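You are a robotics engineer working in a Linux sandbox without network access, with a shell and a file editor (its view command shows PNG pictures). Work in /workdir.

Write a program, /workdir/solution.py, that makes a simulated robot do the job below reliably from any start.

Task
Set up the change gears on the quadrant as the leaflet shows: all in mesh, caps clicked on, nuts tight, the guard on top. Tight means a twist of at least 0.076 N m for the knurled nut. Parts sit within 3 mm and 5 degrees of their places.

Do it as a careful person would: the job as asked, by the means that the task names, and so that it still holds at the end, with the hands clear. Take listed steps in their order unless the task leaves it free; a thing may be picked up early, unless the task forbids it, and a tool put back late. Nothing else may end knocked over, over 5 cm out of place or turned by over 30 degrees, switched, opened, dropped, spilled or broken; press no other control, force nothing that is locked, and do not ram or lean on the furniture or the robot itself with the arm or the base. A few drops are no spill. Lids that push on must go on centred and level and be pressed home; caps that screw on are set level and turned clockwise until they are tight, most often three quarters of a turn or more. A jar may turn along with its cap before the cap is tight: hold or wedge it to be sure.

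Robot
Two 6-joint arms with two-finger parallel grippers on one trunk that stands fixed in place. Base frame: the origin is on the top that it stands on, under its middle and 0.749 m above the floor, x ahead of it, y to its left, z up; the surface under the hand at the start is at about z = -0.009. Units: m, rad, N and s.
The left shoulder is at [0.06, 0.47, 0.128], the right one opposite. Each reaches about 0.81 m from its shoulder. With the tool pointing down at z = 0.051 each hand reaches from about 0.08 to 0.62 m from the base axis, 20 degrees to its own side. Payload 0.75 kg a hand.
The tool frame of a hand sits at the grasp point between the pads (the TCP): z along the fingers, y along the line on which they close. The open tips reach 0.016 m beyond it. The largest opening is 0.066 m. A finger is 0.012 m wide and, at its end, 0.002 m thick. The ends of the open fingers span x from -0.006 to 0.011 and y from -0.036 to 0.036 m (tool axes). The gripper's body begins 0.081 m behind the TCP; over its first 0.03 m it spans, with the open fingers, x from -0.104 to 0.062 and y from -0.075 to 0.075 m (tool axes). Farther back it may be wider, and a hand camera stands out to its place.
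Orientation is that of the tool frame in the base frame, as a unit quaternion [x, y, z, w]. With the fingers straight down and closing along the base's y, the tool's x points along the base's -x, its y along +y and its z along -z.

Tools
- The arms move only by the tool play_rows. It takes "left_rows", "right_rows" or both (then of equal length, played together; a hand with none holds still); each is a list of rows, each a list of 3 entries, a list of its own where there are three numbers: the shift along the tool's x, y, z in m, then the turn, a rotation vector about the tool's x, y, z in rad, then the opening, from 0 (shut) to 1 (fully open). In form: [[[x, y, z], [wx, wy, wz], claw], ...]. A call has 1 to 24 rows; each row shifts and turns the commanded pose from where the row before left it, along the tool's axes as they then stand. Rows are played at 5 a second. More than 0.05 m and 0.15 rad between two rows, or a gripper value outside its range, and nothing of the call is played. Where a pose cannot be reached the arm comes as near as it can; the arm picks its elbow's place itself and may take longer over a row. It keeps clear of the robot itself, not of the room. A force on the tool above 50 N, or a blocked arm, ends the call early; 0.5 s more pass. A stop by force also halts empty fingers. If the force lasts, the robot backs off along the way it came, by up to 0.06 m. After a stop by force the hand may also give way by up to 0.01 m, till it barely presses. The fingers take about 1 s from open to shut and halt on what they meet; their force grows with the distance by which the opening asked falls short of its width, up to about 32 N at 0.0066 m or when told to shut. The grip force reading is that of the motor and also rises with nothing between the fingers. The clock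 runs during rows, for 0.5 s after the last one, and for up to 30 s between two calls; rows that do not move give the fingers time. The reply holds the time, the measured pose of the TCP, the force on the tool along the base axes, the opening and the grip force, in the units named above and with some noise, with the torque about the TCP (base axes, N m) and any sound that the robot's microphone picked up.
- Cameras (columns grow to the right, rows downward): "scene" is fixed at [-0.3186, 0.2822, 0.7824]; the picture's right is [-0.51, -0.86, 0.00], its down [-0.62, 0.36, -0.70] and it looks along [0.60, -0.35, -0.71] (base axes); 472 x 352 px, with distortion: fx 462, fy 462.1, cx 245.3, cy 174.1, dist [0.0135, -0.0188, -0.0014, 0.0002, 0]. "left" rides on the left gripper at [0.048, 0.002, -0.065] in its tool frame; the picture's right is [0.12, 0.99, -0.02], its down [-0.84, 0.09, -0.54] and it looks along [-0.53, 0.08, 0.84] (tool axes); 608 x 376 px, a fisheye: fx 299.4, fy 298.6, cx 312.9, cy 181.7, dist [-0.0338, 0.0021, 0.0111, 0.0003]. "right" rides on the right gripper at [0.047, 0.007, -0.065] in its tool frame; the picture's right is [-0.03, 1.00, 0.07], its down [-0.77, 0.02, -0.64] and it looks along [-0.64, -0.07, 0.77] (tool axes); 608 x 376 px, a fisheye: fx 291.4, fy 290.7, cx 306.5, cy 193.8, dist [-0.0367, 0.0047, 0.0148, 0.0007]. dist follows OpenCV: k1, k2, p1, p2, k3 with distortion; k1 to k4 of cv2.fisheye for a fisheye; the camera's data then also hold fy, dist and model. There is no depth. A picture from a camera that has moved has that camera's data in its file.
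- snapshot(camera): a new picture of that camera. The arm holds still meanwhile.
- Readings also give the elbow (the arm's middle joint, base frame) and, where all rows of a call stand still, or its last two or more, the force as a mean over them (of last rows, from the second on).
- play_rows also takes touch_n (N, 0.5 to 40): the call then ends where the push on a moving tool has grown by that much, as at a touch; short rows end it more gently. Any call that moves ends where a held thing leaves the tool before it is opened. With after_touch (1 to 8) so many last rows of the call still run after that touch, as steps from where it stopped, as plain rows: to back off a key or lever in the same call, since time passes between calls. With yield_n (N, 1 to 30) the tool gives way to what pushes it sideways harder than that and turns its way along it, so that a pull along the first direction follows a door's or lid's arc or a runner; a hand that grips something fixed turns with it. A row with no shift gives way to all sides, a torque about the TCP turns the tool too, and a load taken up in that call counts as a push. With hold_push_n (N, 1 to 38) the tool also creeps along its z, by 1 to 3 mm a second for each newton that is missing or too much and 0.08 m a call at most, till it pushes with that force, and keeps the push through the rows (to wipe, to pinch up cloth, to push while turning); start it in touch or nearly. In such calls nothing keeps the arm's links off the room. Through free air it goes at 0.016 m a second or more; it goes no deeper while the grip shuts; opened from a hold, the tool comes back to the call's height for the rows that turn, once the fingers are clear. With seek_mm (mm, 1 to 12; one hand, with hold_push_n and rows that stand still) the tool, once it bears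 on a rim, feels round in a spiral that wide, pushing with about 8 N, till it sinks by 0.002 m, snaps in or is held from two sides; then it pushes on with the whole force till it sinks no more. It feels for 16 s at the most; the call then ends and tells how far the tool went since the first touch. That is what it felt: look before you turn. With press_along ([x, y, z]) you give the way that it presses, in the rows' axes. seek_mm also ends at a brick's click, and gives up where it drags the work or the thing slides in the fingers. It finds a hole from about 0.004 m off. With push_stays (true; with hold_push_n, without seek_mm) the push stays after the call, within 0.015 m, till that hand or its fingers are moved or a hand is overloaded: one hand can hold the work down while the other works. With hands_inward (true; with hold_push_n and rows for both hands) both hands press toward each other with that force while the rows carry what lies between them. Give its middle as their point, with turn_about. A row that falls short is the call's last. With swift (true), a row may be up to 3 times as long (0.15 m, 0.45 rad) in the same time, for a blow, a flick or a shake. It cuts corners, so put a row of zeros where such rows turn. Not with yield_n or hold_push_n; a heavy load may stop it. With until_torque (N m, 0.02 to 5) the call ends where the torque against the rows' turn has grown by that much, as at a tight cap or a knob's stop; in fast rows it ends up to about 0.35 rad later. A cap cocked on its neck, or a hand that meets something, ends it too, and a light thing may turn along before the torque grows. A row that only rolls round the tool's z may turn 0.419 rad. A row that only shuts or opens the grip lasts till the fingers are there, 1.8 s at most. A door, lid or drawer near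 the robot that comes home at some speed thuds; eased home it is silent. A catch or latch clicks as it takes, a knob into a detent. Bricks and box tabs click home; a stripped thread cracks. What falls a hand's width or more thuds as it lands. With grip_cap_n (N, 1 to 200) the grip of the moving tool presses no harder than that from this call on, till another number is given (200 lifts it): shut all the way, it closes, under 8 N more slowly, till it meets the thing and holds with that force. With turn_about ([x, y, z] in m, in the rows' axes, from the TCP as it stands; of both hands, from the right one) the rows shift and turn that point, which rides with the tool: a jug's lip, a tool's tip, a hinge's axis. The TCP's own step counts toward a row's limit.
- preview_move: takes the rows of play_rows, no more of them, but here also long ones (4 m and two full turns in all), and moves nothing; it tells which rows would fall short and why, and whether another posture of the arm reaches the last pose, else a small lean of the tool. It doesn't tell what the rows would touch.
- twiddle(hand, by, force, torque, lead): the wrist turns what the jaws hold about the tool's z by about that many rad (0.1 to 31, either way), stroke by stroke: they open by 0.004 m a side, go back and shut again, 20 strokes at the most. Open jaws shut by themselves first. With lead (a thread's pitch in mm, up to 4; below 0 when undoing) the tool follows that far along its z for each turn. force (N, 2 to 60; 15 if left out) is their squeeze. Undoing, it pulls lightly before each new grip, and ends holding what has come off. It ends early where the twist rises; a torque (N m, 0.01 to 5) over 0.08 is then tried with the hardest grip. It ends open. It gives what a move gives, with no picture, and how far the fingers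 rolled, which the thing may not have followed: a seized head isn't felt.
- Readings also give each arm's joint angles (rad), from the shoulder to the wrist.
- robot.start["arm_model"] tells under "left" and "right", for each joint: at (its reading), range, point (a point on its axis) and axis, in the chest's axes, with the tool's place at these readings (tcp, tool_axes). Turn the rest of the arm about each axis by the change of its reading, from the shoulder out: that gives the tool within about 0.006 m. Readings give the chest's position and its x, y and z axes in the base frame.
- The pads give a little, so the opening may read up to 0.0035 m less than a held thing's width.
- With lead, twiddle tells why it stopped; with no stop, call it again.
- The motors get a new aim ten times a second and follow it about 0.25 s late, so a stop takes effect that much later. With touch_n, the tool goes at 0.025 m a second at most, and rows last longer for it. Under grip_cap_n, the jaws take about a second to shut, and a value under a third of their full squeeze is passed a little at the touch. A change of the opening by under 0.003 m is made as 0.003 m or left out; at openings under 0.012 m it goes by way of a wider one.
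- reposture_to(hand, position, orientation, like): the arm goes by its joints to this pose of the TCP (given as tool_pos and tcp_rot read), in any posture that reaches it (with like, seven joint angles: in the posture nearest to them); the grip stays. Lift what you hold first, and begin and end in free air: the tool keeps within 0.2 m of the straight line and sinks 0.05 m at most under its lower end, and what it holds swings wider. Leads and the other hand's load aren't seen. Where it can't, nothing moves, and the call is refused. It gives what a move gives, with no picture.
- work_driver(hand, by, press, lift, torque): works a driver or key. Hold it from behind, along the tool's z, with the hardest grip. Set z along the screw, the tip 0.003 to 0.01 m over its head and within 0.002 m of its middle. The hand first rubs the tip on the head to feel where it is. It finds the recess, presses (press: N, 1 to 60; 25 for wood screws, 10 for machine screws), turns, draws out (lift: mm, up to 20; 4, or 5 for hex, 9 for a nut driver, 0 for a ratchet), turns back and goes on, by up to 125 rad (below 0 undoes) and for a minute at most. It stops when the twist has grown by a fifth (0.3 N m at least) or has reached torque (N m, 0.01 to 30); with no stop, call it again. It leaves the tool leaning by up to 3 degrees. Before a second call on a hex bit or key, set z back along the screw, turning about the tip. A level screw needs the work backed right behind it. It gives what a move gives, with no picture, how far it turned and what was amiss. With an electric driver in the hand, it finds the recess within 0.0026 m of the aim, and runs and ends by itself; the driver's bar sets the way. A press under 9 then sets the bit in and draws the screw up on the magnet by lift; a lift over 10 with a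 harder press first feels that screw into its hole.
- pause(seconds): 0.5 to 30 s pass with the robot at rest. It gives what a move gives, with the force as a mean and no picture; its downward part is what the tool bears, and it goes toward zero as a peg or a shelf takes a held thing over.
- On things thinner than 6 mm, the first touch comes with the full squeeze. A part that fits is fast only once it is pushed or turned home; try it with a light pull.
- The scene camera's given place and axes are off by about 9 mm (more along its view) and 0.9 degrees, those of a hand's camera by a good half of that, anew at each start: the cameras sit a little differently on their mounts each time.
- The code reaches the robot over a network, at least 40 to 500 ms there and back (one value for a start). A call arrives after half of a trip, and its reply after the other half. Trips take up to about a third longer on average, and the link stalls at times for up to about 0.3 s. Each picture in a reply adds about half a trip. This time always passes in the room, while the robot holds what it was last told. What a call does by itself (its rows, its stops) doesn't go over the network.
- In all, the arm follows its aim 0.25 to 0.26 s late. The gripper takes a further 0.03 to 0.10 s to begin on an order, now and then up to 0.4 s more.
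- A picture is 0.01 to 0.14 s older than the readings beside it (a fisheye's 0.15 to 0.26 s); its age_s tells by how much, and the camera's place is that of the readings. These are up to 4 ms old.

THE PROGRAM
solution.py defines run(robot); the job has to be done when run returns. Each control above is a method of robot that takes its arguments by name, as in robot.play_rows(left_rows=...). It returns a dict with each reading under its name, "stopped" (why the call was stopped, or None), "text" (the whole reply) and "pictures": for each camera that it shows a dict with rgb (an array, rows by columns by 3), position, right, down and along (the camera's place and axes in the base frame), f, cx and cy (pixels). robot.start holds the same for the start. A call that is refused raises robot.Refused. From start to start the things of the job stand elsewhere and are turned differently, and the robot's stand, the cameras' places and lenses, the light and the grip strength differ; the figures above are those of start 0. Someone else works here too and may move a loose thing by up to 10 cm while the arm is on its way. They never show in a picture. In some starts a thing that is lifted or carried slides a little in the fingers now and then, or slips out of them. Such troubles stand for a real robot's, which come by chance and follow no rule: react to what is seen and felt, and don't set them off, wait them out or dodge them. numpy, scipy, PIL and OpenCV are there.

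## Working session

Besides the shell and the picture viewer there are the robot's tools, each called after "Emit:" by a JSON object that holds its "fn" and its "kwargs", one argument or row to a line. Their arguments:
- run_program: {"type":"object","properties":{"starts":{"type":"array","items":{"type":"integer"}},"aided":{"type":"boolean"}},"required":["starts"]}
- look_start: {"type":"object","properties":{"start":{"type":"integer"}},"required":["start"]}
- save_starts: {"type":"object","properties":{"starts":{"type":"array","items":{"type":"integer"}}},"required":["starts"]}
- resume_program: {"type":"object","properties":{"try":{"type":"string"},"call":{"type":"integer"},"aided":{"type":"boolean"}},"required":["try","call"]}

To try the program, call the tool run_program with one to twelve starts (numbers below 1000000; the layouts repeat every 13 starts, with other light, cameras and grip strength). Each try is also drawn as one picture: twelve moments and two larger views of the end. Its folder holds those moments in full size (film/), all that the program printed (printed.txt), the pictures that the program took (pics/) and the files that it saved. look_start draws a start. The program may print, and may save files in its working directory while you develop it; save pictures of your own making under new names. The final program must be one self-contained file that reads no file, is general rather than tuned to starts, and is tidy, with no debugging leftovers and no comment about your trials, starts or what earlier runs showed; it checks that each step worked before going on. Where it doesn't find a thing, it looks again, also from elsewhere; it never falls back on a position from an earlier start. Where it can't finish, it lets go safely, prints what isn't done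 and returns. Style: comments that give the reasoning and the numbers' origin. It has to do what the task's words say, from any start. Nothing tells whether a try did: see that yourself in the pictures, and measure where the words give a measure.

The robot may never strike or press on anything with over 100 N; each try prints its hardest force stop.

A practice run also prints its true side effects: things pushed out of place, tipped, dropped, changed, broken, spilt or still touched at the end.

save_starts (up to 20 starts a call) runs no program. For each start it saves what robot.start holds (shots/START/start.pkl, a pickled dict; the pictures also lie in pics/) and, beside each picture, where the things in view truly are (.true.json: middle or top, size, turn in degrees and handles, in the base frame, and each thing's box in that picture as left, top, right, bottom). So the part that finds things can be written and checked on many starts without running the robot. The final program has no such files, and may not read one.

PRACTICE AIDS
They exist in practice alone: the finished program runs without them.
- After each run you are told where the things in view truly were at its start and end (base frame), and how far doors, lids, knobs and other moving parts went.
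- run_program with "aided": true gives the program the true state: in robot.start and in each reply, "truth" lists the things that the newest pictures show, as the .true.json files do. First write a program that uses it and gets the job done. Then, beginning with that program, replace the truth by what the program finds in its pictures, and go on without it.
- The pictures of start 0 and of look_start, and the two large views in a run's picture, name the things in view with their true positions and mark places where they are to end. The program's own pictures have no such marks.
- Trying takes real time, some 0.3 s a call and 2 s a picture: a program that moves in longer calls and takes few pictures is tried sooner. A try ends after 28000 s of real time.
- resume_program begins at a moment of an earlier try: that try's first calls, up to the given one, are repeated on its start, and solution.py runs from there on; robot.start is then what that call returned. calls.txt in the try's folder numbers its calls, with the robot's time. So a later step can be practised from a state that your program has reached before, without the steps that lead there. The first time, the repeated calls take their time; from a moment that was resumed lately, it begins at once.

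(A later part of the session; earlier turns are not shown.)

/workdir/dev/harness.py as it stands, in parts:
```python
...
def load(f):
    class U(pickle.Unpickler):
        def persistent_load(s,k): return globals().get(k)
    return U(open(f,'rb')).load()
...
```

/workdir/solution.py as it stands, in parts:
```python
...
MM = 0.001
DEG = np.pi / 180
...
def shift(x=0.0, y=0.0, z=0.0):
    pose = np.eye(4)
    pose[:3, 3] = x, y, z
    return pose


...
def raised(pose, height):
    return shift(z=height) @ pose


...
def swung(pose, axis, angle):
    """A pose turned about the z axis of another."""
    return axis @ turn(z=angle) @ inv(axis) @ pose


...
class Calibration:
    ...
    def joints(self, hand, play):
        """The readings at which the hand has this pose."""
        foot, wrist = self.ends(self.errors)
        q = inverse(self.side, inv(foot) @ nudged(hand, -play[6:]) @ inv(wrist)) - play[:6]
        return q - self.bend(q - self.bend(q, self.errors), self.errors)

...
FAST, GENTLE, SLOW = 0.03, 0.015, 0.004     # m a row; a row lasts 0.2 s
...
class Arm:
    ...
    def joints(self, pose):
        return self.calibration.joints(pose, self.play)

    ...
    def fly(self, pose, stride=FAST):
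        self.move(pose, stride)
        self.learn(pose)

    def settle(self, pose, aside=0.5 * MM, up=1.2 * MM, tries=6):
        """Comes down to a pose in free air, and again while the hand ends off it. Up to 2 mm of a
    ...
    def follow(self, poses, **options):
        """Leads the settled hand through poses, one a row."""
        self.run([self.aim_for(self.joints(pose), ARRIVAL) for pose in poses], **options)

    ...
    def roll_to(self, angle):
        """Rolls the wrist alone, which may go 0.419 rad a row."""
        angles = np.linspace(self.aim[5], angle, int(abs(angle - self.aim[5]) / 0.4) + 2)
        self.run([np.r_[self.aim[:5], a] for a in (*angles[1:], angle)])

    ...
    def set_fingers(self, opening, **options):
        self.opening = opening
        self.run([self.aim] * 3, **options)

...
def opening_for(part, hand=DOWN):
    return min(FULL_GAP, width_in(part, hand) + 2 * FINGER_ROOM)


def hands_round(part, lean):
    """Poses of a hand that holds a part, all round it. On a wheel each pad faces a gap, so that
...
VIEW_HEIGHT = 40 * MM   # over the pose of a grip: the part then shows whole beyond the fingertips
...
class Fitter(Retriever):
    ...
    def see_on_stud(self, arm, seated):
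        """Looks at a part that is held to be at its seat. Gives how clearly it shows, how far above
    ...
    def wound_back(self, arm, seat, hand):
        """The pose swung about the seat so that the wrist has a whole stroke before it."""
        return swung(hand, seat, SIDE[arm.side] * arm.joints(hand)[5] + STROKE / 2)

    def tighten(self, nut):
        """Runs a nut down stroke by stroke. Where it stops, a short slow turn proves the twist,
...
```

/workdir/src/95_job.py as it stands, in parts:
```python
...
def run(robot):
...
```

Emit:
{"fn": "run_program", "kwargs": {
  "starts": [67,68,69,70,71]
}}

```text
start 67: the program ran to its end; ended at 2020 s after 1259 calls; force stops 0; side effects: none; picture: runs/054_start67/film.png
truly, at the start (base frame, m): black change wheel middle [0.071, -0.326, 0.003], turned -129.0 degrees; red change wheel middle [0.321, 0.058, 0.003], turned 14.0 degrees; gold change wheel middle [0.134, -0.174, 0.003], turned 159.0 degrees; green change wheel middle [0.146, 0.197, 0.003], turned -137.0 degrees; silver change wheel middle [0.36, 0.154, 0.003], turned -8.0 degrees; blue change wheel middle [0.156, 0.063, 0.003], turned 175.0 degrees; keyed sleeve middle [0.352, -0.39, 0.01], turned -90.0 degrees; keyed sleeve middle [0.168, -0.111, 0.01], turned 18.0 degrees; keyed sleeve middle [0.287, -0.177, 0.01], turned 153.0 degrees; keyed sleeve middle [0.247, -0.212, 0.01], turned 177.0 degrees; spacing collar middle [0.236, 0.176, 0.003], turned -100.0 degrees; spacing collar middle [0.178, -0.234, 0.003], turned -103.0 degrees; gear guard middle [0.383, -0.113, 0.012], turned -101.0 degrees; knurled nut middle [0.264, -0.339, 0.009], turned 170.0 degrees; retaining cap middle [0.413, 0.221, 0.004],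 turned 120.0 degrees; knurled nut middle [0.328, -0.017, 0.009], turned -94.0 degrees
truly, at the end (base frame, m): black change wheel middle [0.227, -0.002, 0.021], turned -86.0 degrees; red change wheel middle [0.241, -0.039, 0.021], turned -122.0 degrees; green change wheel middle [0.237, -0.114, 0.021], turned -110.0 degrees; silver change wheel middle [0.241, -0.038, 0.03], turned -126.0 degrees; blue change wheel middle [0.223, -0.075, 0.03], turned -136.0 degrees; keyed sleeve middle [0.237, -0.114, 0.024], turned -114.0 degrees; keyed sleeve middle [0.227, -0.002, 0.024], turned -88.0 degrees; keyed sleeve middle [0.222, -0.075, 0.024], turned -136.0 degrees; spacing collar middle [0.227, -0.002, 0.03], turned -86.0 degrees; spacing collar middle [0.237, -0.114, 0.03], turned -117.0 degrees; gear guard middle [0.232, -0.062, 0.074], turned -93.0 degrees; knurled nut middle [0.237, -0.114, 0.046], turned -72.0 degrees; retaining cap middle [0.241, -0.039, 0.041], turned 67.0 degrees; knurled nut middle [0.227, -0.002, 0.046], turned 1.0 degrees; retaining cap middle [0.222, -0.075, 0.041], turned -80.0 degrees; clipboard middle [0.522, -0.568, 0.008], turned -98.0 degrees
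collar on stud 1: the collar has swivelled in the fingers
The gears are set up: the caps clicked on, the nuts tight and the guard on top.

start 68: the program ran to its end; ended at 1977 s after 1219 calls; force stops 0; side effects: none; picture: runs/054_start68/film.png
truly, at the start (base frame, m): black change wheel middle [0.279, 0.183, -0.004], turned 96.0 degrees; red change wheel middle [0.144, 0.047, -0.004], turned -68.0 degrees; gold change wheel middle [0.185, 0.238, -0.004], turned 101.0 degrees; green change wheel middle [0.325, 0.328, -0.004], turned 128.0 degrees; silver change wheel middle [0.321, -0.148, -0.004], turned -150.0 degrees; blue change wheel middle [0.243, -0.161, -0.004], turned 12.0 degrees; keyed sleeve middle [0.078, -0.178, 0.003], turned 116.0 degrees; keyed sleeve middle [0.32, -0.382, 0.003], turned -14.0 degrees; keyed sleeve middle [0.411, -0.144, 0.003], turned 88.0 degrees; keyed sleeve middle [0.227, -0.331, 0.003], turned -126.0 degrees; spacing collar middle [0.491, -0.227, -0.004], turned -111.0 degrees; spacing collar middle [0.506, 0.213, -0.004], turned -42.0 degrees; gear guard middle [0.377, 0.047, 0.005], turned -78.0 degrees; knurled nut middle [0.19, -0.087, 0.002], turned -177.0 degrees; retaining cap middle [0.135, -0.009, -0.003], turned 24.0 degrees; knurled nut middle [0.153, -0.154, 0.002], turned 55.0 degrees
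truly, at the end (base frame, m): black change wheel middle [0.252, 0.078, 0.014], turned -117.0 degrees; red change wheel middle [0.271, 0.042, 0.014], turned 70.0 degrees; green change wheel middle [0.276, -0.035, 0.014], turned 64.0 degrees; silver change wheel middle [0.27, 0.042, 0.024], turned 66.0 degrees; blue change wheel middle [0.256, 0.001, 0.024], turned -103.0 degrees; spacing collar middle [0.276, -0.035, 0.024], turned 62.0 degrees; spacing collar middle [0.252, 0.078, 0.024], turned -120.0 degrees; gear guard middle [0.264, 0.016, 0.069], turned -86.0 degrees; knurled nut middle [0.252, 0.078, 0.04], turned 136.0 degrees; retaining cap middle [0.271, 0.041, 0.035], turned 47.0 degrees; knurled nut middle [0.276, -0.036, 0.04], turned 28.0 degrees; retaining cap middle [0.256, 0.002, 0.035], turned 171.0 degrees; calculator middle [0.576, 0.48, 0.001], turned -33.0 degrees; clipboard middle [0.613, -0.447, 0.001], turned -87.0 degrees
The gears are set up: the caps clicked on, the nuts tight and the guard on top.

start 69: the program ran to its end; ended at 2676 s after 1339 calls; force stops 0; side effects: none; picture: runs/054_start69/film.png
truly, at the start (base frame, m): black change wheel middle [0.122, 0.011, 0.0], turned 172.0 degrees; red change wheel middle [0.2, 0.319, 0.0], turned 91.0 degrees; gold change wheel middle [0.3, -0.445, 0.0], turned -124.0 degrees; green change wheel middle [0.45, 0.355, 0.0], turned -70.0 degrees; silver change wheel middle [0.181, -0.297, 0.0], turned 70.0 degrees; blue change wheel middle [0.141, 0.156, 0.0], turned -123.0 degrees; keyed sleeve middle [0.369, -0.202, 0.007], turned 17.0 degrees; keyed sleeve middle [0.172, -0.01, 0.007], turned -77.0 degrees; keyed sleeve middle [0.198, -0.164, 0.007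], turned 162.0 degrees; keyed sleeve middle [0.25, -0.228, 0.007], turned 46.0 degrees; spacing collar middle [0.368, 0.215, 0.0], turned 52.0 degrees; spacing collar middle [0.021, 0.091, 0.0], turned 79.0 degrees; gear guard middle [0.393, 0.031, 0.009], turned -63.0 degrees; knurled nut middle [0.363, -0.313, 0.006], turned 9.0 degrees; retaining cap middle [0.255, 0.331, 0.001], turned -83.0 degrees; knurled nut middle [0.463, -0.199, 0.006], turned -176.0 degrees
truly, at the end (base frame, m): black change wheel middle [0.235, 0.043, 0.018], turned -135.0 degrees; red change wheel middle [0.256, 0.008, 0.018], turned -149.0 degrees; green change wheel middle [0.266, -0.069, 0.018], turned 51.0 degrees; silver change wheel middle [0.256, 0.008, 0.028], turned -149.0 degrees; blue change wheel middle [0.244, -0.033, 0.028], turned 90.0 degrees; spacing collar middle [0.234, 0.043, 0.028], turned -138.0 degrees; spacing collar middle [0.265, -0.069, 0.028], turned 52.0 degrees; gear guard middle [0.251, -0.019, 0.073], turned -83.0 degrees; knurled nut middle [0.266, -0.07, 0.044], turned -58.0 degrees; retaining cap middle [0.256, 0.007, 0.039], turned -116.0 degrees; knurled nut middle [0.235, 0.042, 0.044], turned 125.0 degrees; retaining cap middle [0.244, -0.033, 0.039], turned 84.0 degrees; calculator middle [0.421, 0.486, 0.005], turned -27.0 degrees; clipboard middle [0.614, -0.437, 0.004], turned -82.0 degrees
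collar on stud 4: a pose is out of the left reach
The gears are set up: the caps clicked on, the nuts tight and the guard on top.

start 70: the program ran to its end; ended at 1842 s after 1162 calls; force stops 0; side effects: none; picture: runs/054_start70/film.png
truly, at the start (base frame, m): black change wheel middle [0.459, 0.115, -0.001], turned 62.0 degrees; red change wheel middle [0.186, 0.469, -0.001], turned 14.0 degrees; gold change wheel middle [0.34, 0.231, -0.001], turned 95.0 degrees; green change wheel middle [0.343, 0.315, -0.001], turned 174.0 degrees; silver change wheel middle [0.358, 0.134, -0.001], turned 174.0 degrees; blue change wheel middle [0.356, 0.415, -0.001], turned -63.0 degrees; keyed sleeve middle [0.385, 0.054, 0.006], turned -4.0 degrees; keyed sleeve middle [0.384, -0.095, 0.006], turned -165.0 degrees; keyed sleeve middle [0.346, -0.019, 0.006], turned -16.0 degrees; keyed sleeve middle [0.216, -0.205, 0.006], turned -76.0 degrees; spacing collar middle [0.13, -0.058, -0.001], turned 17.0 degrees; spacing collar middle [0.312, -0.134, -0.001], turned -9.0 degrees; gear guard middle [0.15, 0.155, 0.008], turned -75.0 degrees; knurled nut middle [0.193, -0.003, 0.004], turned 40.0 degrees; retaining cap middle [0.381, -0.203, -0.001], turned 121.0 degrees; knurled nut middle [0.183, -0.309, 0.004], turned -31.0 degrees
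truly, at the end (base frame, m): black change wheel middle [0.259, 0.112, 0.017], turned 117.0 degrees; red change wheel middle [0.274, 0.075, 0.017], turned 137.0 degrees; green change wheel middle [0.271, -0.002, 0.017], turned -106.0 degrees; silver change wheel middle [0.274, 0.075, 0.027], turned 136.0 degrees; blue change wheel middle [0.255, 0.037, 0.027], turned -122.0 degrees; spacing collar middle [0.259, 0.113, 0.027], turned 115.0 degrees; spacing collar middle [0.271, -0.002, 0.027], turned -104.0 degrees; gear guard middle [0.265, 0.05, 0.072], turned -92.0 degrees; knurled nut middle [0.259, 0.113, 0.043], turned -119.0 degrees; retaining cap middle [0.255, 0.037, 0.038], turned 146.0 degrees; knurled nut middle [0.271, -0.003, 0.043], turned -121.0 degrees; retaining cap middle [0.274, 0.075, 0.038], turned -26.0 degrees; clipboard middle [0.54, -0.439, 0.003], turned -94.0 degrees; calculator middle [0.563, 0.482, 0.004], turned -49.0 degrees
The gears are set up: the caps clicked on, the nuts tight and the guard on top.

start 71: the program ran to its end; ended at 2129 s after 1457 calls; force stops 0; side effects: none; picture: runs/054_start71/film.png
truly, at the start (base frame, m): black change wheel middle [0.032, 0.089, -0.004], turned -148.0 degrees; red change wheel middle [0.152, 0.128, -0.004], turned -105.0 degrees; gold change wheel middle [0.048, 0.165, -0.004], turned 135.0 degrees; green change wheel middle [0.37, 0.331, -0.004], turned -81.0 degrees; silver change wheel middle [0.368, -0.081, -0.004], turned 40.0 degrees; blue change wheel middle [0.333, 0.415, -0.004], turned 96.0 degrees; keyed sleeve middle [0.25, -0.251, 0.003], turned -88.0 degrees; keyed sleeve middle [0.169, -0.263, 0.003], turned -148.0 degrees; keyed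 sleeve middle [0.137, -0.095, 0.003], turned -103.0 degrees; keyed sleeve middle [0.282, -0.146, 0.003], turned 92.0 degrees; spacing collar middle [0.278, 0.485, -0.004], turned -31.0 degrees; spacing collar middle [0.261, -0.068, -0.004], turned 179.0 degrees; gear guard middle [0.406, 0.123, 0.005], turned -76.0 degrees; knurled nut middle [0.21, -0.085, 0.001], turned 24.0 degrees; retaining cap middle [0.347, -0.019, -0.004], turned -117.0 degrees; knurled nut middle [0.323, -0.117, 0.001], turned -90.0 degrees
truly, at the end (base frame, m): black change wheel middle [0.242, 0.159, 0.014], turned -77.0 degrees; red change wheel middle [0.26, 0.122, 0.014], turned 108.0 degrees; green change wheel middle [0.263, 0.045, 0.014], turned -112.0 degrees; silver change wheel middle [0.26, 0.122, 0.024], turned 111.0 degrees; blue change wheel middle [0.244, 0.082, 0.024], turned -109.0 degrees; spacing collar middle [0.263, 0.044, 0.024], turned -112.0 degrees; spacing collar middle [0.241, 0.158, 0.024], turned -75.0 degrees; gear guard middle [0.253, 0.097, 0.069], turned -87.0 degrees; knurled nut middle [0.242, 0.159, 0.04], turned -45.0 degrees; retaining cap middle [0.244, 0.083, 0.035], turned -125.0 degrees; knurled nut middle [0.263, 0.045, 0.04], turned -176.0 degrees; retaining cap middle [0.26, 0.122, 0.035], turned -68.0 degrees; calculator middle [0.544, 0.568, 0.001], turned -101.0 degrees; clipboard middle [0.561, -0.362, 0.0], turned -95.0 degrees
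red wheel on stud 2: stopped in row 7 (left hand): the held thing left the tool; the commanded pose is now the measured one
silver wheel on stud 2: stopped in row 10 (left hand): the held thing left the tool; the commanded pose is now the measured one
cap on stud 2: the cap is not where it was
The gears are set up: the caps clicked on, the nuts tight and the guard on top.
```

Emit:
{"fn": "run_program", "kwargs": {
  "starts": [72,73,74,75,76]
}}

```text
start 72: the program ran to its end; ended at 1951 s after 1301 calls; force stops 0; side effects: none; picture: runs/055_start72/film.png
truly, at the start (base frame, m): black change wheel middle [0.152, -0.295, -0.001], turned 43.0 degrees; red change wheel middle [0.407, 0.181, -0.001], turned -81.0 degrees; gold change wheel middle [0.355, 0.319, -0.001], turned -161.0 degrees; green change wheel middle [0.288, 0.497, -0.001], turned 169.0 degrees; silver change wheel middle [0.338, -0.209, -0.001], turned 2.0 degrees; blue change wheel middle [0.288, 0.421, -0.001], turned 163.0 degrees; keyed sleeve middle [0.19, -0.207, 0.006], turned -72.0 degrees; keyed sleeve middle [0.172, 0.085, 0.006], turned 29.0 degrees; keyed sleeve middle [0.182, -0.122, 0.006], turned -126.0 degrees; keyed sleeve middle [0.175, -0.06, 0.006], turned 177.0 degrees; spacing collar middle [0.32, -0.269, -0.001], turned 1.0 degrees; spacing collar middle [0.092, 0.138, -0.001], turned 32.0 degrees; gear guard middle [0.432, -0.001, 0.008], turned -64.0 degrees; knurled nut middle [0.244, -0.091, 0.005], turned -92.0 degrees; knurled nut middle [0.149, 0.014, 0.005], turned 179.0 degrees; retaining cap middle [0.21, 0.241, 0.0], turned -69.0 degrees
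truly, at the end (base frame, m): black change wheel middle [0.272, 0.106, 0.017], turned 116.0 degrees; red change wheel middle [0.285, 0.069, 0.017], turned 124.0 degrees; green change wheel middle [0.279, -0.007, 0.017], turned -100.0 degrees; silver change wheel middle [0.285, 0.069, 0.027], turned 127.0 degrees; blue change wheel middle [0.265, 0.032, 0.027], turned -100.0 degrees; spacing collar middle [0.279, -0.007, 0.027], turned -101.0 degrees; spacing collar middle [0.272, 0.106, 0.027], turned 116.0 degrees; gear guard middle [0.275, 0.046, 0.071], turned -95.0 degrees; knurled nut middle [0.279, -0.007, 0.043], turned 156.0 degrees; retaining cap middle [0.265, 0.032, 0.038], turned -120.0 degrees; knurled nut middle [0.272, 0.107, 0.043], turned 101.0 degrees; retaining cap middle [0.285, 0.069, 0.038], turned -71.0 degrees; clipboard middle [0.543, -0.493, 0.003], turned -93.0 degrees; calculator middle [0.587, 0.524, 0.004], turned -55.0 degrees
red wheel on stud 2: stopped in row 6 (left hand): the held thing left the tool; the commanded pose is now the measured one
The gears are set up: the caps clicked on, the nuts tight and the guard on top.

start 73: the program ran to its end; ended at 1872 s after 1236 calls; force stops 0; side effects: none; picture: runs/055_start73/film.png
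truly, at the start (base frame, m): black change wheel middle [0.518, 0.283, -0.002], turned -7.0 degrees; red change wheel middle [0.481, 0.11, -0.002], turned -96.0 degrees; gold change wheel middle [0.481, -0.248, -0.002], turned -151.0 degrees; green change wheel middle [0.221, 0.345, -0.002], turned 178.0 degrees; silver change wheel middle [0.19, 0.044, -0.002], turned 119.0 degrees; blue change wheel middle [0.288, 0.169, -0.002], turned -114.0 degrees; keyed sleeve middle [0.184, -0.019, 0.006], turned 41.0 degrees; keyed sleeve middle [0.272, -0.213, 0.006], turned -59.0 degrees; keyed sleeve middle [0.198, -0.403, 0.006], turned 101.0 degrees; keyed sleeve middle [0.34, -0.26, 0.006], turned -55.0 degrees; spacing collar middle [0.466, 0.174, -0.002], turned 7.0 degrees; spacing collar middle [0.092, -0.046, -0.002], turned -65.0 degrees; gear guard middle [0.374, 0.012, 0.007], turned 94.0 degrees; knurled nut middle [0.042, -0.199, 0.004], turned -26.0 degrees; retaining cap middle [0.487, -0.162, -0.001], turned 50.0 degrees; knurled nut middle [0.34, -0.334, 0.004], turned -117.0 degrees
truly, at the end (base frame, m): black change wheel middle [0.266, 0.053, 0.016], turned 110.0 degrees; red change wheel middle [0.282, 0.015, 0.016], turned -106.0 degrees; green change wheel middle [0.282, -0.062, 0.016], turned 108.0 degrees; silver change wheel middle [0.283, 0.016, 0.026], turned -111.0 degrees; blue change wheel middle [0.265, -0.023, 0.026], turned -110.0 degrees; spacing collar middle [0.282, -0.062, 0.026], turned 109.0 degrees; spacing collar middle [0.266, 0.053, 0.026], turned 108.0 degrees; gear guard middle [0.275, -0.01, 0.071], turned 90.0 degrees; knurled nut middle [0.266, 0.053, 0.043], turned -153.0 degrees; retaining cap middle [0.283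, 0.015, 0.038], turned 69.0 degrees; knurled nut middle [0.282, -0.062, 0.043], turned 171.0 degrees; retaining cap middle [0.265, -0.023, 0.038], turned 157.0 degrees; calculator middle [0.544, 0.47, 0.003], turned -48.0 degrees; clipboard middle [0.565, -0.49, 0.003], turned -96.0 degrees
The gears are set up: the caps clicked on, the nuts tight and the guard on top.

start 74: the program ran to its end; ended at 2079 s after 1383 calls; force stops 0; side effects: none; picture: runs/055_start74/film.png
truly, at the start (base frame, m): black change wheel middle [0.454, -0.244, -0.004], turned 55.0 degrees; red change wheel middle [0.253, -0.24, -0.004], turned -157.0 degrees; gold change wheel middle [0.343, 0.084, -0.004], turned -24.0 degrees; green change wheel middle [0.3, 0.318, -0.004], turned -157.0 degrees; silver change wheel middle [0.12, 0.108, -0.004], turned 126.0 degrees; blue change wheel middle [0.127, 0.317, -0.004], turned -86.0 degrees; keyed sleeve middle [0.04, -0.333, 0.003], turned 13.0 degrees; keyed sleeve middle [0.332, -0.237, 0.003], turned -165.0 degrees; keyed sleeve middle [0.156, -0.21, 0.003], turned 66.0 degrees; keyed sleeve middle [0.044, -0.27, 0.003], turned 164.0 degrees; spacing collar middle [0.384, 0.157, -0.004], turned 140.0 degrees; spacing collar middle [0.338, -0.152, -0.004], turned -160.0 degrees; gear guard middle [0.431, -0.083, 0.005], turned -88.0 degrees; knurled nut middle [0.049, -0.123, 0.001], turned 106.0 degrees; retaining cap middle [0.089, -0.217, -0.003], turned 94.0 degrees; knurled nut middle [0.142, -0.111, 0.001], turned 38.0 degrees
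truly, at the end (base frame, m): black change wheel middle [0.256, 0.035, 0.014], turned 73.0 degrees; red change wheel middle [0.268, -0.004, 0.014], turned -124.0 degrees; green change wheel middle [0.256, -0.08, 0.014], turned -1.0 degrees; silver change wheel middle [0.267, -0.004, 0.024], turned -125.0 degrees; blue change wheel middle [0.245, -0.039, 0.024], turned -117.0 degrees; keyed sleeve middle [0.257, 0.035, 0.017], turned 75.0 degrees; keyed sleeve middle [0.245, -0.04, 0.017], turned -118.0 degrees; spacing collar middle [0.256, 0.035, 0.024], turned 71.0 degrees; spacing collar middle [0.256, -0.08, 0.024], turned 0.0 degrees; gear guard middle [0.256, -0.027, 0.068], turned -99.0 degrees; knurled nut middle [0.256, -0.08, 0.04], turned -99.0 degrees; retaining cap middle [0.245, -0.04, 0.035], turned 76.0 degrees; knurled nut middle [0.256, 0.035, 0.04], turned 175.0 degrees; retaining cap middle [0.267, -0.004, 0.035], turned -159.0 degrees; clipboard middle [0.478, -0.54, 0.001], turned -109.0 degrees; calculator middle [0.678, 0.384, 0.001], turned -41.0 degrees
nut on stud 4: the nut has swivelled in the fingers
The gears are set up: the caps clicked on, the nuts tight and the guard on top.

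start 75: the program ran to its end; ended at 2290 s after 1363 calls; force stops 1, the hardest at 57 N; side effects: none; picture: runs/055_start75/film.png
truly, at the start (base frame, m): black change wheel middle [0.087, -0.141, -0.001], turned 55.0 degrees; red change wheel middle [0.267, 0.133, -0.001], turned -18.0 degrees; gold change wheel middle [0.148, 0.09, -0.001], turned -77.0 degrees; green change wheel middle [0.245, 0.444, -0.001], turned -74.0 degrees; silver change wheel middle [0.202, 0.315, -0.001], turned 18.0 degrees; blue change wheel middle [0.363, 0.248, -0.001], turned 67.0 degrees; keyed sleeve middle [0.363, -0.224, 0.005], turned 33.0 degrees; keyed sleeve middle [0.297, -0.205, 0.005], turned -24.0 degrees; keyed sleeve middle [-0.027, -0.122, 0.005], turned 48.0 degrees; keyed sleeve middle [0.184, -0.123, 0.005], turned -97.0 degrees; spacing collar middle [0.17, -0.284, -0.001], turned 83.0 degrees; spacing collar middle [0.169, 0.009, -0.001], turned 69.0 degrees; gear guard middle [0.405, -0.008, 0.007], turned 97.0 degrees; knurled nut middle [0.459, -0.188, 0.004], turned 41.0 degrees; retaining cap middle [0.239, -0.269, -0.001], turned 163.0 degrees; knurled nut middle [0.292, -0.278, 0.004], turned -40.0 degrees
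truly, at the end (base frame, m): black change wheel middle [0.225, 0.041, 0.016], turned -28.0 degrees; red change wheel middle [0.243, 0.007, 0.016], turned -107.0 degrees; green change wheel middle [0.249, -0.067, 0.016], turned -113.0 degrees; silver change wheel middle [0.243, 0.007, 0.025], turned -104.0 degrees; blue change wheel middle [0.229, -0.031, 0.025], turned 81.0 degrees; keyed sleeve middle [0.229, -0.032, 0.019], turned 79.0 degrees; keyed sleeve middle [0.243, 0.007, 0.019], turned -105.0 degrees; keyed sleeve middle [0.249, -0.067, 0.019], turned -115.0 degrees; keyed sleeve middle [0.225, 0.041, 0.019], turned -27.0 degrees; spacing collar middle [0.249, -0.067, 0.025], turned -115.0 degrees; spacing collar middle [0.224, 0.041, 0.025], turned -29.0 degrees; gear guard middle [0.237, -0.017, 0.069], turned 94.0 degrees; knurled nut middle [0.249, -0.068, 0.041], turned -118.0 degrees; retaining cap middle [0.243, 0.006, 0.036], turned -172.0 degrees; knurled nut middle [0.225, 0.041, 0.041], turned -153.0 degrees; retaining cap middle [0.23, -0.032, 0.036], turned 32.0 degrees
collar on stud 4: stopped in row 23 (right hand): the force on the tool passed its limit at 57 N (the readings are from after the stop); the commanded pose is now the measured one
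The gears are set up: the caps clicked on, the nuts tight and the guard on top.

start 76: the program ran to its end; ended at 1926 s after 1294 calls; force stops 0; side effects: none; picture: runs/055_start76/film.png
truly, at the start (base frame, m): black change wheel middle [0.27, 0.376, 0.002], turned 105.0 degrees; red change wheel middle [0.036, -0.307, 0.002], turned -113.0 degrees; gold change wheel middle [0.169, 0.141, 0.002], turned 63.0 degrees; green change wheel middle [0.412, 0.176, 0.002], turned -125.0 degrees; silver change wheel middle [0.12, -0.018, 0.002], turned -79.0 degrees; blue change wheel middle [0.27, 0.221, 0.002], turned 106.0 degrees; keyed sleeve middle [0.274, -0.295, 0.008], turned -33.0 degrees; keyed sleeve middle [0.182, -0.317, 0.008], turned 171.0 degrees; keyed sleeve middle [0.211, -0.465, 0.008], turned -172.0 degrees; keyed sleeve middle [0.443, -0.189, 0.008], turned 133.0 degrees; spacing collar middle [0.038, 0.217, 0.002], turned -71.0 degrees; spacing collar middle [0.14, -0.101, 0.002], turned 58.0 degrees; gear guard middle [0.375, 0.02, 0.01], turned 130.0 degrees; knurled nut middle [0.21, -0.357, 0.007], turned 44.0 degrees; retaining cap middle [0.134, 0.061, 0.002], turned -168.0 degrees; knurled nut middle [0.068, -0.102, 0.007], turned 76.0 degrees
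truly, at the end (base frame, m): black change wheel middle [0.234, 0.002, 0.019], turned -145.0 degrees; red change wheel middle [0.246, -0.036, 0.019], turned -104.0 degrees; green change wheel middle [0.237, -0.109, 0.019], turned -124.0 degrees; silver change wheel middle [0.245, -0.036, 0.028], turned -100.0 degrees; blue change wheel middle [0.225, -0.071, 0.028], turned -118.0 degrees; spacing collar middle [0.237, -0.109, 0.028], turned -122.0 degrees; spacing collar middle [0.234, 0.002, 0.028], turned -143.0 degrees; gear guard middle [0.235, -0.059, 0.072], turned 83.0 degrees; knurled nut middle [0.237, -0.11, 0.044], turned 90.0 degrees; retaining cap middle [0.225, -0.071, 0.039], turned -174.0 degrees; knurled nut middle [0.234, 0.002, 0.044], turned 118.0 degrees; retaining cap middle [0.246, -0.036, 0.039], turned -100.0 degrees; clipboard middle [0.473, -0.591, 0.007], turned -98.0 degrees; calculator middle [0.639, 0.411, 0.007], turned -77.0 degrees; leaflet middle [0.611, -0.21, 0.138], turned -98.0 degrees
nut on stud 1: the nut doesn't come tight
The gears are set up: the caps clicked on, the nuts tight and the guard on top.
```

```bash
cd /workdir && cp solution.py /tmp/final_055.py; grep -n "CHECKPOINT\|STEP" runs/049_start31/trace.txt | tail -7; cat > dev/undo.py <<'E'
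def yaws(arm):
    PX.snapshot(camera=arm.side)
    return [t['yaw'] for t in PX.truth if 'nut' in t['name'] and t['centre'][2]>0.03]
def undo(w,nut):
    arm,seat=w.busy,nut.pose
    arm.opening=opening_for(nut)
    hand=w.wound_back(arm,seat,seat@hands_round(nut,0.0)[0]); hand=swung(hand,seat,-2.5)
    arm.roll_to(arm.joints(hand)[5]); w.see_on_stud(arm,nut)
    grip=hand@shift(x=-3*MM)
    arm.settle(grip,1*MM,2*MM); w.see_on_stud(arm,nut); arm.settle(grip,1*MM,2*MM)
    y0=yaws(arm); arm.set_fingers(0.0); out=[]
    for a in np.arange(0,8,0.8)*DEG:
        arm.follow([swung(grip,seat,a)]*8)
        out.append('%.2f%s'%(arm.reply[arm.side+'_torque'][2],'@%d'%yaws(arm)[0]))
    print(y0,' '.join(out))
    back=np.random.uniform(0.5,2.4)
    arm.follow([swung(grip,seat,a) for a in np.linspace(8*DEG,back,20)])
    arm.set_fingers(opening_for(nut))
    arm.fly(raised(arm.pose, VIEW_HEIGHT), GENTLE)
def main(robot,w):
    global W
    W=w; nut=w.fitted[-1]
    for i in range(8):
        undo(w,nut); say('TIGHTEN'); w.tighten(nut)
E
```

```text
887:998 CHECKPOINT  t=1434
888:998 STEP nut on stud 1
943:1085 CHECKPOINT  t=1607
998:1173 STEP nut on stud 4
1052:1272 CHECKPOINT  t=1926
1106:1358 STEP guard on the posts
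1159:1406 CHECKPOINT  t=2113
```

```bash
cd /workdir && ./mk dev/undo.py 049_start31 1085
```

```text
(no output)
```

Emit:
{"fn": "resume_program", "kwargs": {
  "try": "049_start31",
  "call": 1085,
  "aided": true
}}

```text
start 31: the program ran to its end; ended at 2345 s after 455 calls; force stops 0; side effects: none; picture: runs/056_start31/film.png
truly, at the start (base frame, m): black change wheel middle [0.459, 0.114, -0.001], turned 62.0 degrees; red change wheel middle [0.186, 0.469, -0.001], turned 14.0 degrees; gold change wheel middle [0.341, 0.231, -0.001], turned 95.0 degrees; green change wheel middle [0.343, 0.315, -0.001], turned 174.0 degrees; silver change wheel middle [0.358, 0.134, -0.001], turned 174.0 degrees; blue change wheel middle [0.356, 0.415, -0.001], turned -63.0 degrees; keyed sleeve middle [0.385, 0.054, 0.006], turned -4.0 degrees; keyed sleeve middle [0.384, -0.095, 0.006], turned -165.0 degrees; keyed sleeve middle [0.345, -0.019, 0.006], turned -16.0 degrees; keyed sleeve middle [0.216, -0.205, 0.006], turned -76.0 degrees; spacing collar middle [0.13, -0.058, -0.001], turned 17.0 degrees; spacing collar middle [0.312, -0.134, -0.001], turned -9.0 degrees; gear guard middle [0.15, 0.155, 0.008], turned -75.0 degrees; knurled nut middle [0.193, -0.003, 0.004], turned 40.0 degrees; retaining cap middle [0.381, -0.204, -0.001], turned 121.0 degrees; knurled nut middle [0.183, -0.309, 0.004], turned -31.0 degrees
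truly, at the end (base frame, m): black change wheel middle [0.259, 0.113, 0.017], turned 116.0 degrees; red change wheel middle [0.274, 0.075, 0.017], turned -42.0 degrees; green change wheel middle [0.27, -0.002, 0.017], turned -111.0 degrees; silver change wheel middle [0.274, 0.074, 0.027], turned -40.0 degrees; blue change wheel middle [0.255, 0.036, 0.027], turned -126.0 degrees; spacing collar middle [0.259, 0.113, 0.027], turned 115.0 degrees; spacing collar middle [0.271, -0.002, 0.027], turned -113.0 degrees; gear guard middle [0.15, 0.155, 0.008], turned -75.0 degrees; knurled nut middle [0.259, 0.113, 0.043], turned -119.0 degrees; retaining cap middle [0.255, 0.037, 0.038], turned 136.0 degrees; knurled nut middle [0.183, -0.309, 0.004], turned -31.0 degrees; retaining cap middle [0.274, 0.075, 0.038], turned -25.0 degrees; clipboard middle [0.54, -0.439, 0.003], turned -94.0 degrees; leaflet middle [0.656, 0.06, 0.131], turned -95.0 degrees
[-119.0] -0.03@-119 -0.09@-119 -0.17@-119 -0.08@-119 -0.15@-118 -0.12@-117 -0.10@-116 -0.12@-115 -0.15@-115 -0.12@-114
[-119.0] 0.03@-119 -0.06@-119 -0.12@-119 -0.15@-118 -0.13@-118 -0.13@-117 -0.10@-116 -0.12@-116 -0.10@-115 -0.13@-114
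[-119.0] 0.03@-119 -0.07@-119 -0.09@-119 -0.13@-118 -0.08@-117 -0.13@-117 -0.15@-116 -0.13@-115 -0.10@-115 -0.12@-114
[-119.0] -0.03@-119 -0.09@-119 -0.10@-119 -0.12@-118 -0.13@-118 -0.15@-117 -0.13@-116 -0.09@-116 -0.11@-115 -0.14@-114
[-119.0] 0.01@-119 -0.05@-119 -0.09@-119 -0.10@-118 -0.08@-117 -0.11@-117 -0.14@-116 -0.11@-115 -0.14@-115 -0.13@-114
[-119.0] 0.01@-119 -0.07@-119 -0.11@-119 -0.12@-118 -0.13@-118 -0.14@-117 -0.14@-116 -0.15@-115 -0.13@-115 -0.06@-114
[-119.0] 0.01@-119 -0.08@-119 -0.09@-119 -0.13@-118 -0.17@-118 -0.15@-117 -0.11@-116 -0.13@-115 -0.12@-114 -0.11@-114
[-119.0] -0.03@-119 -0.07@-119 -0.08@-119 -0.11@-118 -0.10@-117 -0.07@-117 -0.08@-116 -0.11@-116 -0.06@-115 -0.11@-114
calls 1540 real 582 cpu 12 mem 151
```

```bash
cd /workdir && python - <<'E'
import pickle,glob,numpy as np
L=pickle.load(open('runs/056_start31/log.pkl','rb'))
out=[];last=None
for n,name,kw,r in L:
    if 'until_torque' in kw:
        side='left' if 'left_rows' in kw else 'right'
        out.append('%s%s'%('P' if len(kw[side+'_rows'])<15 else 's','!' if r['stopped'] else '')); last=None
    elif name=='snapshot' and out and last is None:
        last=[t['yaw'] for t in r['truth'] if 'nut' in t['name'] and t['centre'][2]>0.03]; out.append('%d'%last[0])
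print(' '.join(out))
E
cat > dev/undo2.py <<'E'
def yaws(arm):
    PX.snapshot(camera=arm.side)
    return [t['yaw'] for t in PX.truth if 'nut' in t['name'] and t['centre'][2]>0.03]
def main(robot,w):
    global W
    W=w; nut=w.fitted[-1]
    arm,seat=w.busy,nut.pose
    arm.opening=opening_for(nut)
    hand=w.wound_back(arm,seat,seat@hands_round(nut,0.0)[0]); hand=swung(hand,seat,-2.5)
    arm.roll_to(arm.joints(hand)[5]); w.see_on_stud(arm,nut)
    grip=hand@shift(x=-3*MM)
    arm.settle(grip,1*MM,2*MM); w.see_on_stud(arm,nut); arm.settle(grip,1*MM,2*MM)
    arm.set_fingers(0.0); A=[0,4,8,12,16,20,25,30,35,40,50,60,70,80,100,120]; p=0
    for seq in (A,A[-2::-1]+[-2,-4]):
        out=[]
        for a in seq:
            arm.follow([swung(grip,seat,b*DEG) for b in np.linspace(p,a,4)]); p=a
            arm.run([arm.aim]*24)
            out.append('%.3f%s'%(arm.reply[arm.side+'_torque'][2],'@%d'%yaws(arm)[0]))
        print(' '.join(out))
E
./mk dev/undo2.py 049_start31 1085
```

```text
s! -116 P! -119 s! -117 P! -119 s! -112 P! -119 s! -114 P! -119 s! -116 P! -119 s! -112 P! -119 s! -107 P! -119 s! -112 P -119 s! -109 P!
```

Emit:
{"fn": "resume_program", "kwargs": {
  "try": "049_start31",
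  "call": 1085,
  "aided": true
}}

```text
start 31: the program ran to its end; ended at 1865 s after 108 calls; force stops 0; side effects: train nut0 is still touched; picture: runs/057_start31/film.png
truly, at the start (base frame, m): black change wheel middle [0.459, 0.114, -0.001], turned 62.0 degrees; red change wheel middle [0.186, 0.469, -0.001], turned 14.0 degrees; gold change wheel middle [0.341, 0.231, -0.001], turned 95.0 degrees; green change wheel middle [0.343, 0.315, -0.001], turned 174.0 degrees; silver change wheel middle [0.358, 0.134, -0.001], turned 174.0 degrees; blue change wheel middle [0.356, 0.415, -0.001], turned -63.0 degrees; keyed sleeve middle [0.385, 0.054, 0.006], turned -4.0 degrees; keyed sleeve middle [0.384, -0.095, 0.006], turned -165.0 degrees; keyed sleeve middle [0.345, -0.019, 0.006], turned -16.0 degrees; keyed sleeve middle [0.216, -0.205, 0.006], turned -76.0 degrees; spacing collar middle [0.13, -0.058, -0.001], turned 17.0 degrees; spacing collar middle [0.312, -0.134, -0.001], turned -9.0 degrees; gear guard middle [0.15, 0.155, 0.008], turned -75.0 degrees; knurled nut middle [0.193, -0.003, 0.004], turned 40.0 degrees; retaining cap middle [0.381, -0.204, -0.001], turned 121.0 degrees; knurled nut middle [0.183, -0.309, 0.004], turned -31.0 degrees
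truly, at the end (base frame, m): black change wheel middle [0.259, 0.113, 0.017], turned 116.0 degrees; red change wheel middle [0.274, 0.075, 0.017], turned -42.0 degrees; green change wheel middle [0.27, -0.002, 0.017], turned -111.0 degrees; silver change wheel middle [0.274, 0.074, 0.027], turned -40.0 degrees; blue change wheel middle [0.255, 0.036, 0.027], turned -126.0 degrees; keyed sleeve middle [0.259, 0.113, 0.02], turned 116.0 degrees; spacing collar middle [0.259, 0.113, 0.027], turned 115.0 degrees; spacing collar middle [0.271, -0.002, 0.027], turned -113.0 degrees; gear guard middle [0.15, 0.155, 0.008], turned -75.0 degrees; knurled nut middle [0.259, 0.113, 0.043], turned -120.0 degrees; retaining cap middle [0.255, 0.037, 0.038], turned 136.0 degrees; knurled nut middle [0.183, -0.309, 0.004], turned -31.0 degrees; retaining cap middle [0.274, 0.075, 0.038], turned -25.0 degrees; clipboard middle [0.54, -0.439, 0.003], turned -94.0 degrees; leaflet middle [0.656, 0.06, 0.131], turned -95.0 degrees
-0.020@-119 -0.110@-117 -0.110@-113 -0.110@-109 -0.050@-105 -0.090@-101 -0.010@-96 -0.060@-91 0.010@-86 -0.030@-81 -0.100@-71 -0.010@-61 -0.040@-52 -0.010@-42 -0.090@-22 -0.080@-2
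0.040@-21 0.050@-41 0.050@-51 0.050@-61 0.000@-71 0.060@-81 0.040@-86 0.050@-91 0.050@-96 0.080@-100 0.040@-104 0.090@-108 0.130@-111 0.110@-115 0.100@-118 0.200@-120 0.250@-120
calls 1193 real 217 cpu 2 mem 148
```

```bash
cd /workdir && python - <<'E'
import glob,json
d='runs/055_start75'
C=[l.split() for l in open(d+'/calls.txt')]
sn=[int(c[0]) for c in C if c[3]=='snapshot']
P=sorted(int(f.split('/')[-1].split('_')[0]) for f in glob.glob(d+'/pics/*.png') if not f.split('/')[-1].startswith('000'))
print(len(sn),len(P))
m=dict(zip(sn,P))
p=0;out=[]
for c in C:
    n=int(c[0]);t=float(c[1])
    if 820<n<1040: out.append('%d:%.1f%s'%(n,t-p,{'play_rows':'','snapshot':'[pic%d]'%m.get(n,0),'preview_move':'pv'}[c[3]]))
    p=t
print(' '.join(out))
E
```

```text
221 221
821:2.4 822:1.1 823:1.2 824:1.2 825:1.1 826:1.8 827:1.2 828:1.2 829:1.2 830:1.1 831:0.3[pic889] 832:2.2 833:2.0 834:2.2 835:0.2[pic893] 836:1.0pv 837:0.3pv 838:5.6 839:1.6 840:2.2 841:0.3[pic899] 842:1.9pv 843:0.3pv 844:4.0 845:2.1 846:0.3[pic905] 847:2.4 848:0.3[pic907] 849:1.7 850:1.7 851:1.6 852:1.4 853:0.2[pic912] 854:1.9 855:2.4 856:0.2[pic915] 857:0.9pv 858:2.0 859:4.4 860:2.2 861:1.4 862:1.6 863:0.2[pic922] 864:1.9 865:2.0 866:1.8 867:2.2 868:1.2 869:1.1 870:1.2 871:1.2 872:1.3 873:1.1 874:1.2 875:1.3 876:1.1 877:0.3[pic936] 878:1.9 879:2.0 880:2.2 881:0.3[pic940] 882:1.0pv 883:2.4 884:5.6 885:1.2 886:0.2pv 887:0.4pv 888:5.5 889:1.0 890:2.4 891:0.3[pic951] 892:1.3pv 893:0.4pv 894:2.1 895:4.0 896:2.2 897:0.2[pic957] 898:2.6 899:0.4[pic959] 900:1.9 901:1.4 902:1.3 903:0.3[pic963] 904:1.9 905:2.2 906:0.3[pic966] 907:0.8pv 908:2.0 909:5.4 910:2.2 911:0.3pv 912:2.2 913:5.4 914:2.1 915:0.3[pic975] 916:2.0 917:1.2 918:1.2 919:1.2 920:1.2 921:1.2 922:1.2 923:1.3 924:1.7 925:2.1 926:0.7pv 927:0.4pv 928:2.2 929:4.2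 930:2.3 931:0.3[pic991] 932:1.3pv 933:0.3pv 934:2.2 935:4.3 936:2.2 937:0.3[pic998] 938:2.6 939:0.2[pic1000] 940:1.7 941:1.4 942:1.2 943:0.3[pic1004] 944:1.8 945:2.2 946:0.2[pic1007] 947:0.9pv 948:2.2 949:5.5 950:1.4 951:2.2 952:1.4 953:1.5 954:0.3[pic1015] 955:1.9 956:1.9 957:2.0 958:2.2 959:1.5 960:2.3 961:1.8 962:2.2 963:1.2 964:1.2 965:1.2 966:1.1 967:5.2 968:1.2 969:1.1 970:1.3 971:1.2 972:1.1 973:1.2 974:0.3[pic1035] 975:1.8 976:1.8 977:2.2 978:0.3[pic1039] 979:1.2pv 980:0.4pv 981:2.2 982:4.4 983:2.2 984:0.3[pic1046] 985:2.5 986:0.3[pic1048] 987:1.6 988:1.6 989:1.3 990:0.2[pic1052] 991:1.9 992:2.2 993:0.3[pic1055] 994:0.8pv 995:2.1 996:3.8 997:2.2 998:1.4 999:1.8 1000:0.3[pic1062] 1001:2.0 1002:2.4 1003:2.0 1004:2.5 1005:1.6 1006:2.2 1007:1.7 1008:2.4 1009:2.0 1010:2.4 1011:1.8 1012:2.3 1013:1.2 1014:1.2 1015:1.2 1016:1.1 1017:1.2 1018:1.3 1019:5.1 1020:1.2 1021:1.2 1022:1.2 1023:0.2[pic1085] 1024:1.8 1025:1.6 1026:2.2 1027:0.3[pic1089] 1028:1.1pv 1029:0.5pv 1030:2.2 1031:2.2 1032:2.2 1033:0.2[pic1095] 1034:2.5 1035:1.6 1036:1.8 1037:2.4 1038:1.6 1039:1.2
```

```bash
cd /workdir && ./pp 55 75 940 1040 5; cat > solution.py <<'E'
def run(robot):
    print(robot.start['text'])
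    for c in ('scene','right','left'): robot.snapshot(camera=c)
E
```

```text
15
```

View /workdir/v/a.png

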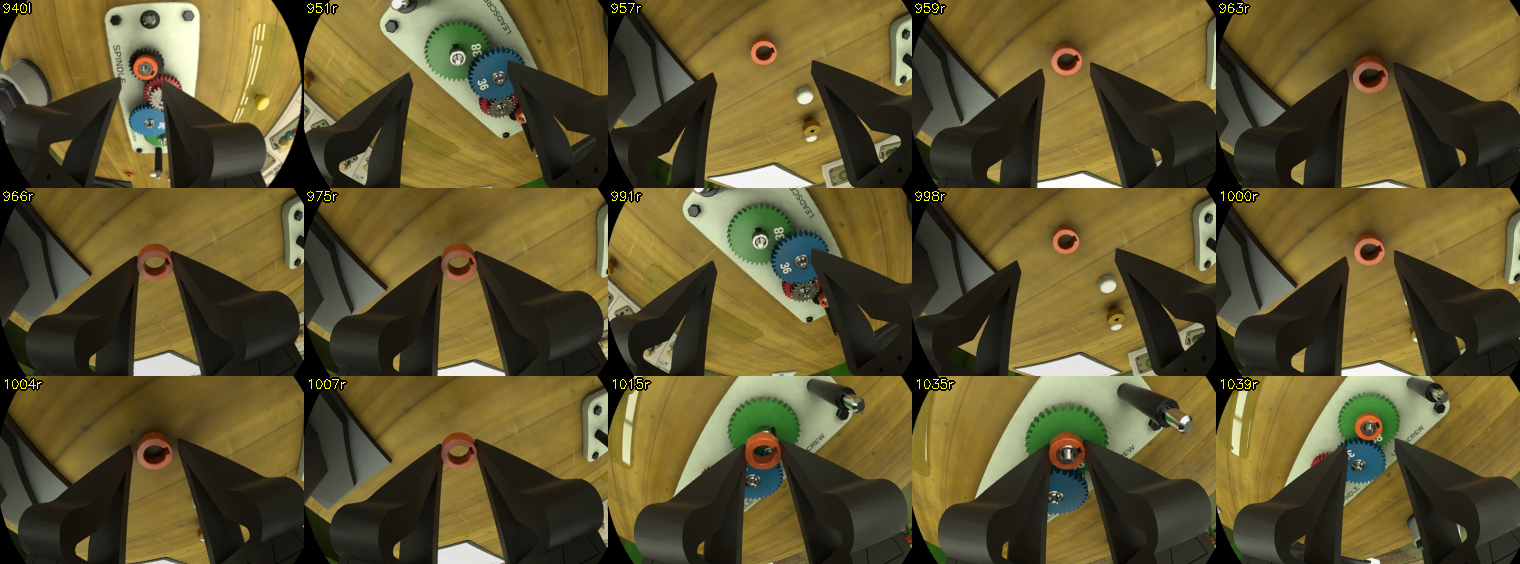

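Emit:
{"fn": "resume_program", "kwargs": {
  "try": "055_start75",
  "call": 909
}}

```text
start 75: the program ran to its end; ended at 1444 s after 3 calls; force stops 1, the hardest at 57 N; side effects: train spacer0 is still touched; picture: runs/058_start75/film.png
truly, at the start (base frame, m): black change wheel middle [0.087, -0.141, -0.001], turned 55.0 degrees; red change wheel middle [0.267, 0.133, -0.001], turned -18.0 degrees; gold change wheel middle [0.148, 0.09, -0.001], turned -77.0 degrees; green change wheel middle [0.245, 0.444, -0.001], turned -74.0 degrees; silver change wheel middle [0.202, 0.315, -0.001], turned 18.0 degrees; blue change wheel middle [0.363, 0.248, -0.001], turned 67.0 degrees; keyed sleeve middle [0.363, -0.224, 0.005], turned 33.0 degrees; keyed sleeve middle [0.297, -0.205, 0.005], turned -24.0 degrees; keyed sleeve middle [-0.027, -0.122, 0.005], turned 48.0 degrees; keyed sleeve middle [0.184, -0.123, 0.005], turned -97.0 degrees; spacing collar middle [0.17, -0.284, -0.001], turned 83.0 degrees; spacing collar middle [0.169, 0.009, -0.001], turned 69.0 degrees; gear guard middle [0.405, -0.008, 0.007], turned 97.0 degrees; knurled nut middle [0.459, -0.188, 0.004], turned 41.0 degrees; retaining cap middle [0.239, -0.269, -0.001], turned 163.0 degrees; knurled nut middle [0.292, -0.278, 0.004], turned -40.0 degrees
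truly, at the end (base frame, m): black change wheel middle [0.225, 0.041, 0.016], turned -28.0 degrees; red change wheel middle [0.243, 0.007, 0.016], turned -107.0 degrees; green change wheel middle [0.249, -0.068, 0.016], turned -113.0 degrees; silver change wheel middle [0.243, 0.007, 0.025], turned -104.0 degrees; blue change wheel middle [0.229, -0.031, 0.025], turned 81.0 degrees; keyed sleeve middle [0.229, -0.032, 0.019], turned 79.0 degrees; keyed sleeve middle [0.225, 0.041, 0.019], turned -27.0 degrees; spacing collar middle [0.237, -0.135, 0.07], turned -145.0 degrees; spacing collar middle [0.224, 0.041, 0.025], turned -29.0 degrees; gear guard middle [0.405, -0.008, 0.007], turned 97.0 degrees; retaining cap middle [0.239, -0.269, -0.001], turned 163.0 degrees; knurled nut middle [0.292, -0.278, 0.004], turned -40.0 degrees; retaining cap middle [0.33, -0.285, -0.001], turned -14.0 degrees; calculator middle [0.525, 0.471, 0.003], turned -37.0 degrees; leaflet middle [0.608, -0.112, 0.117], turned -96.0 degrees
time_s: 1442.3
left_tool_pos: [0.3518, 0.5209, 0.1734]
left_tcp_rot: [-0.099, 0.995, -0.017, 0.001]
left_wrist_force: [-1.3, -0.8, -1.2]
left_torque: [0.08, -0.09, -0.01]
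left_finger_gap: 0.0308
left_grasp_force: 0.2
left_joint angles: [-0.195, -0.187, 0.0, 1.962, 0.035, 1.368, -0.003]
left_elbow: [0.063, 0.4711, 0.434]
right_tool_pos: [0.248, -0.1422, 0.0839]
right_tcp_rot: [0.828, -0.553, 0.051, 0.074]
right_wrist_force: [2.4, 4.9, 4.7]
right_torque: [-0.21, 0.0, -0.02]
right_finger_gap: 0.0218
right_grasp_force: 33.2
right_joint angles: [1.096, 0.262, 0.0, 1.728, -0.089, 1.314, -0.84]
right_elbow: [0.1219, -0.3499, 0.4019]
right joints allow a turn about the tool's z of: [3.84, -2.094]
chest position: [-0.0001, 0.0002, 0.1281]
chest axes: [[1.0, 0.0001, 0.0], [-0.0001, 1.0, 0.0], [0.0, 0.0, 1.0]]
stops so far: 1, the hardest at 57 N
stopped in row 23 (right hand): the force on the tool passed its limit at 57 N (the readings are from after the stop); the commanded pose is now the measured one
```

```bash
cd /workdir; ls runs/058_start75/pics | tail; python - <<'E'
import glob,cv2,numpy as np
F=sorted(glob.glob('/workdir/runs/058_start75/pics/*.png'),key=lambda f:int(f.split('/')[-1].split('_')[0]))[-3:-1]
ims=[cv2.imread(f) for f in F]; ims=[cv2.resize(i,None,fx=560/i.shape[0],fy=560/i.shape[0]) for i in ims]
cv2.imwrite('/workdir/v/a.png',np.hstack(ims))
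E
```

```text
971_scene.json
971_scene.png
972_right.json
972_right.png
973_left.json
973_left.png
```

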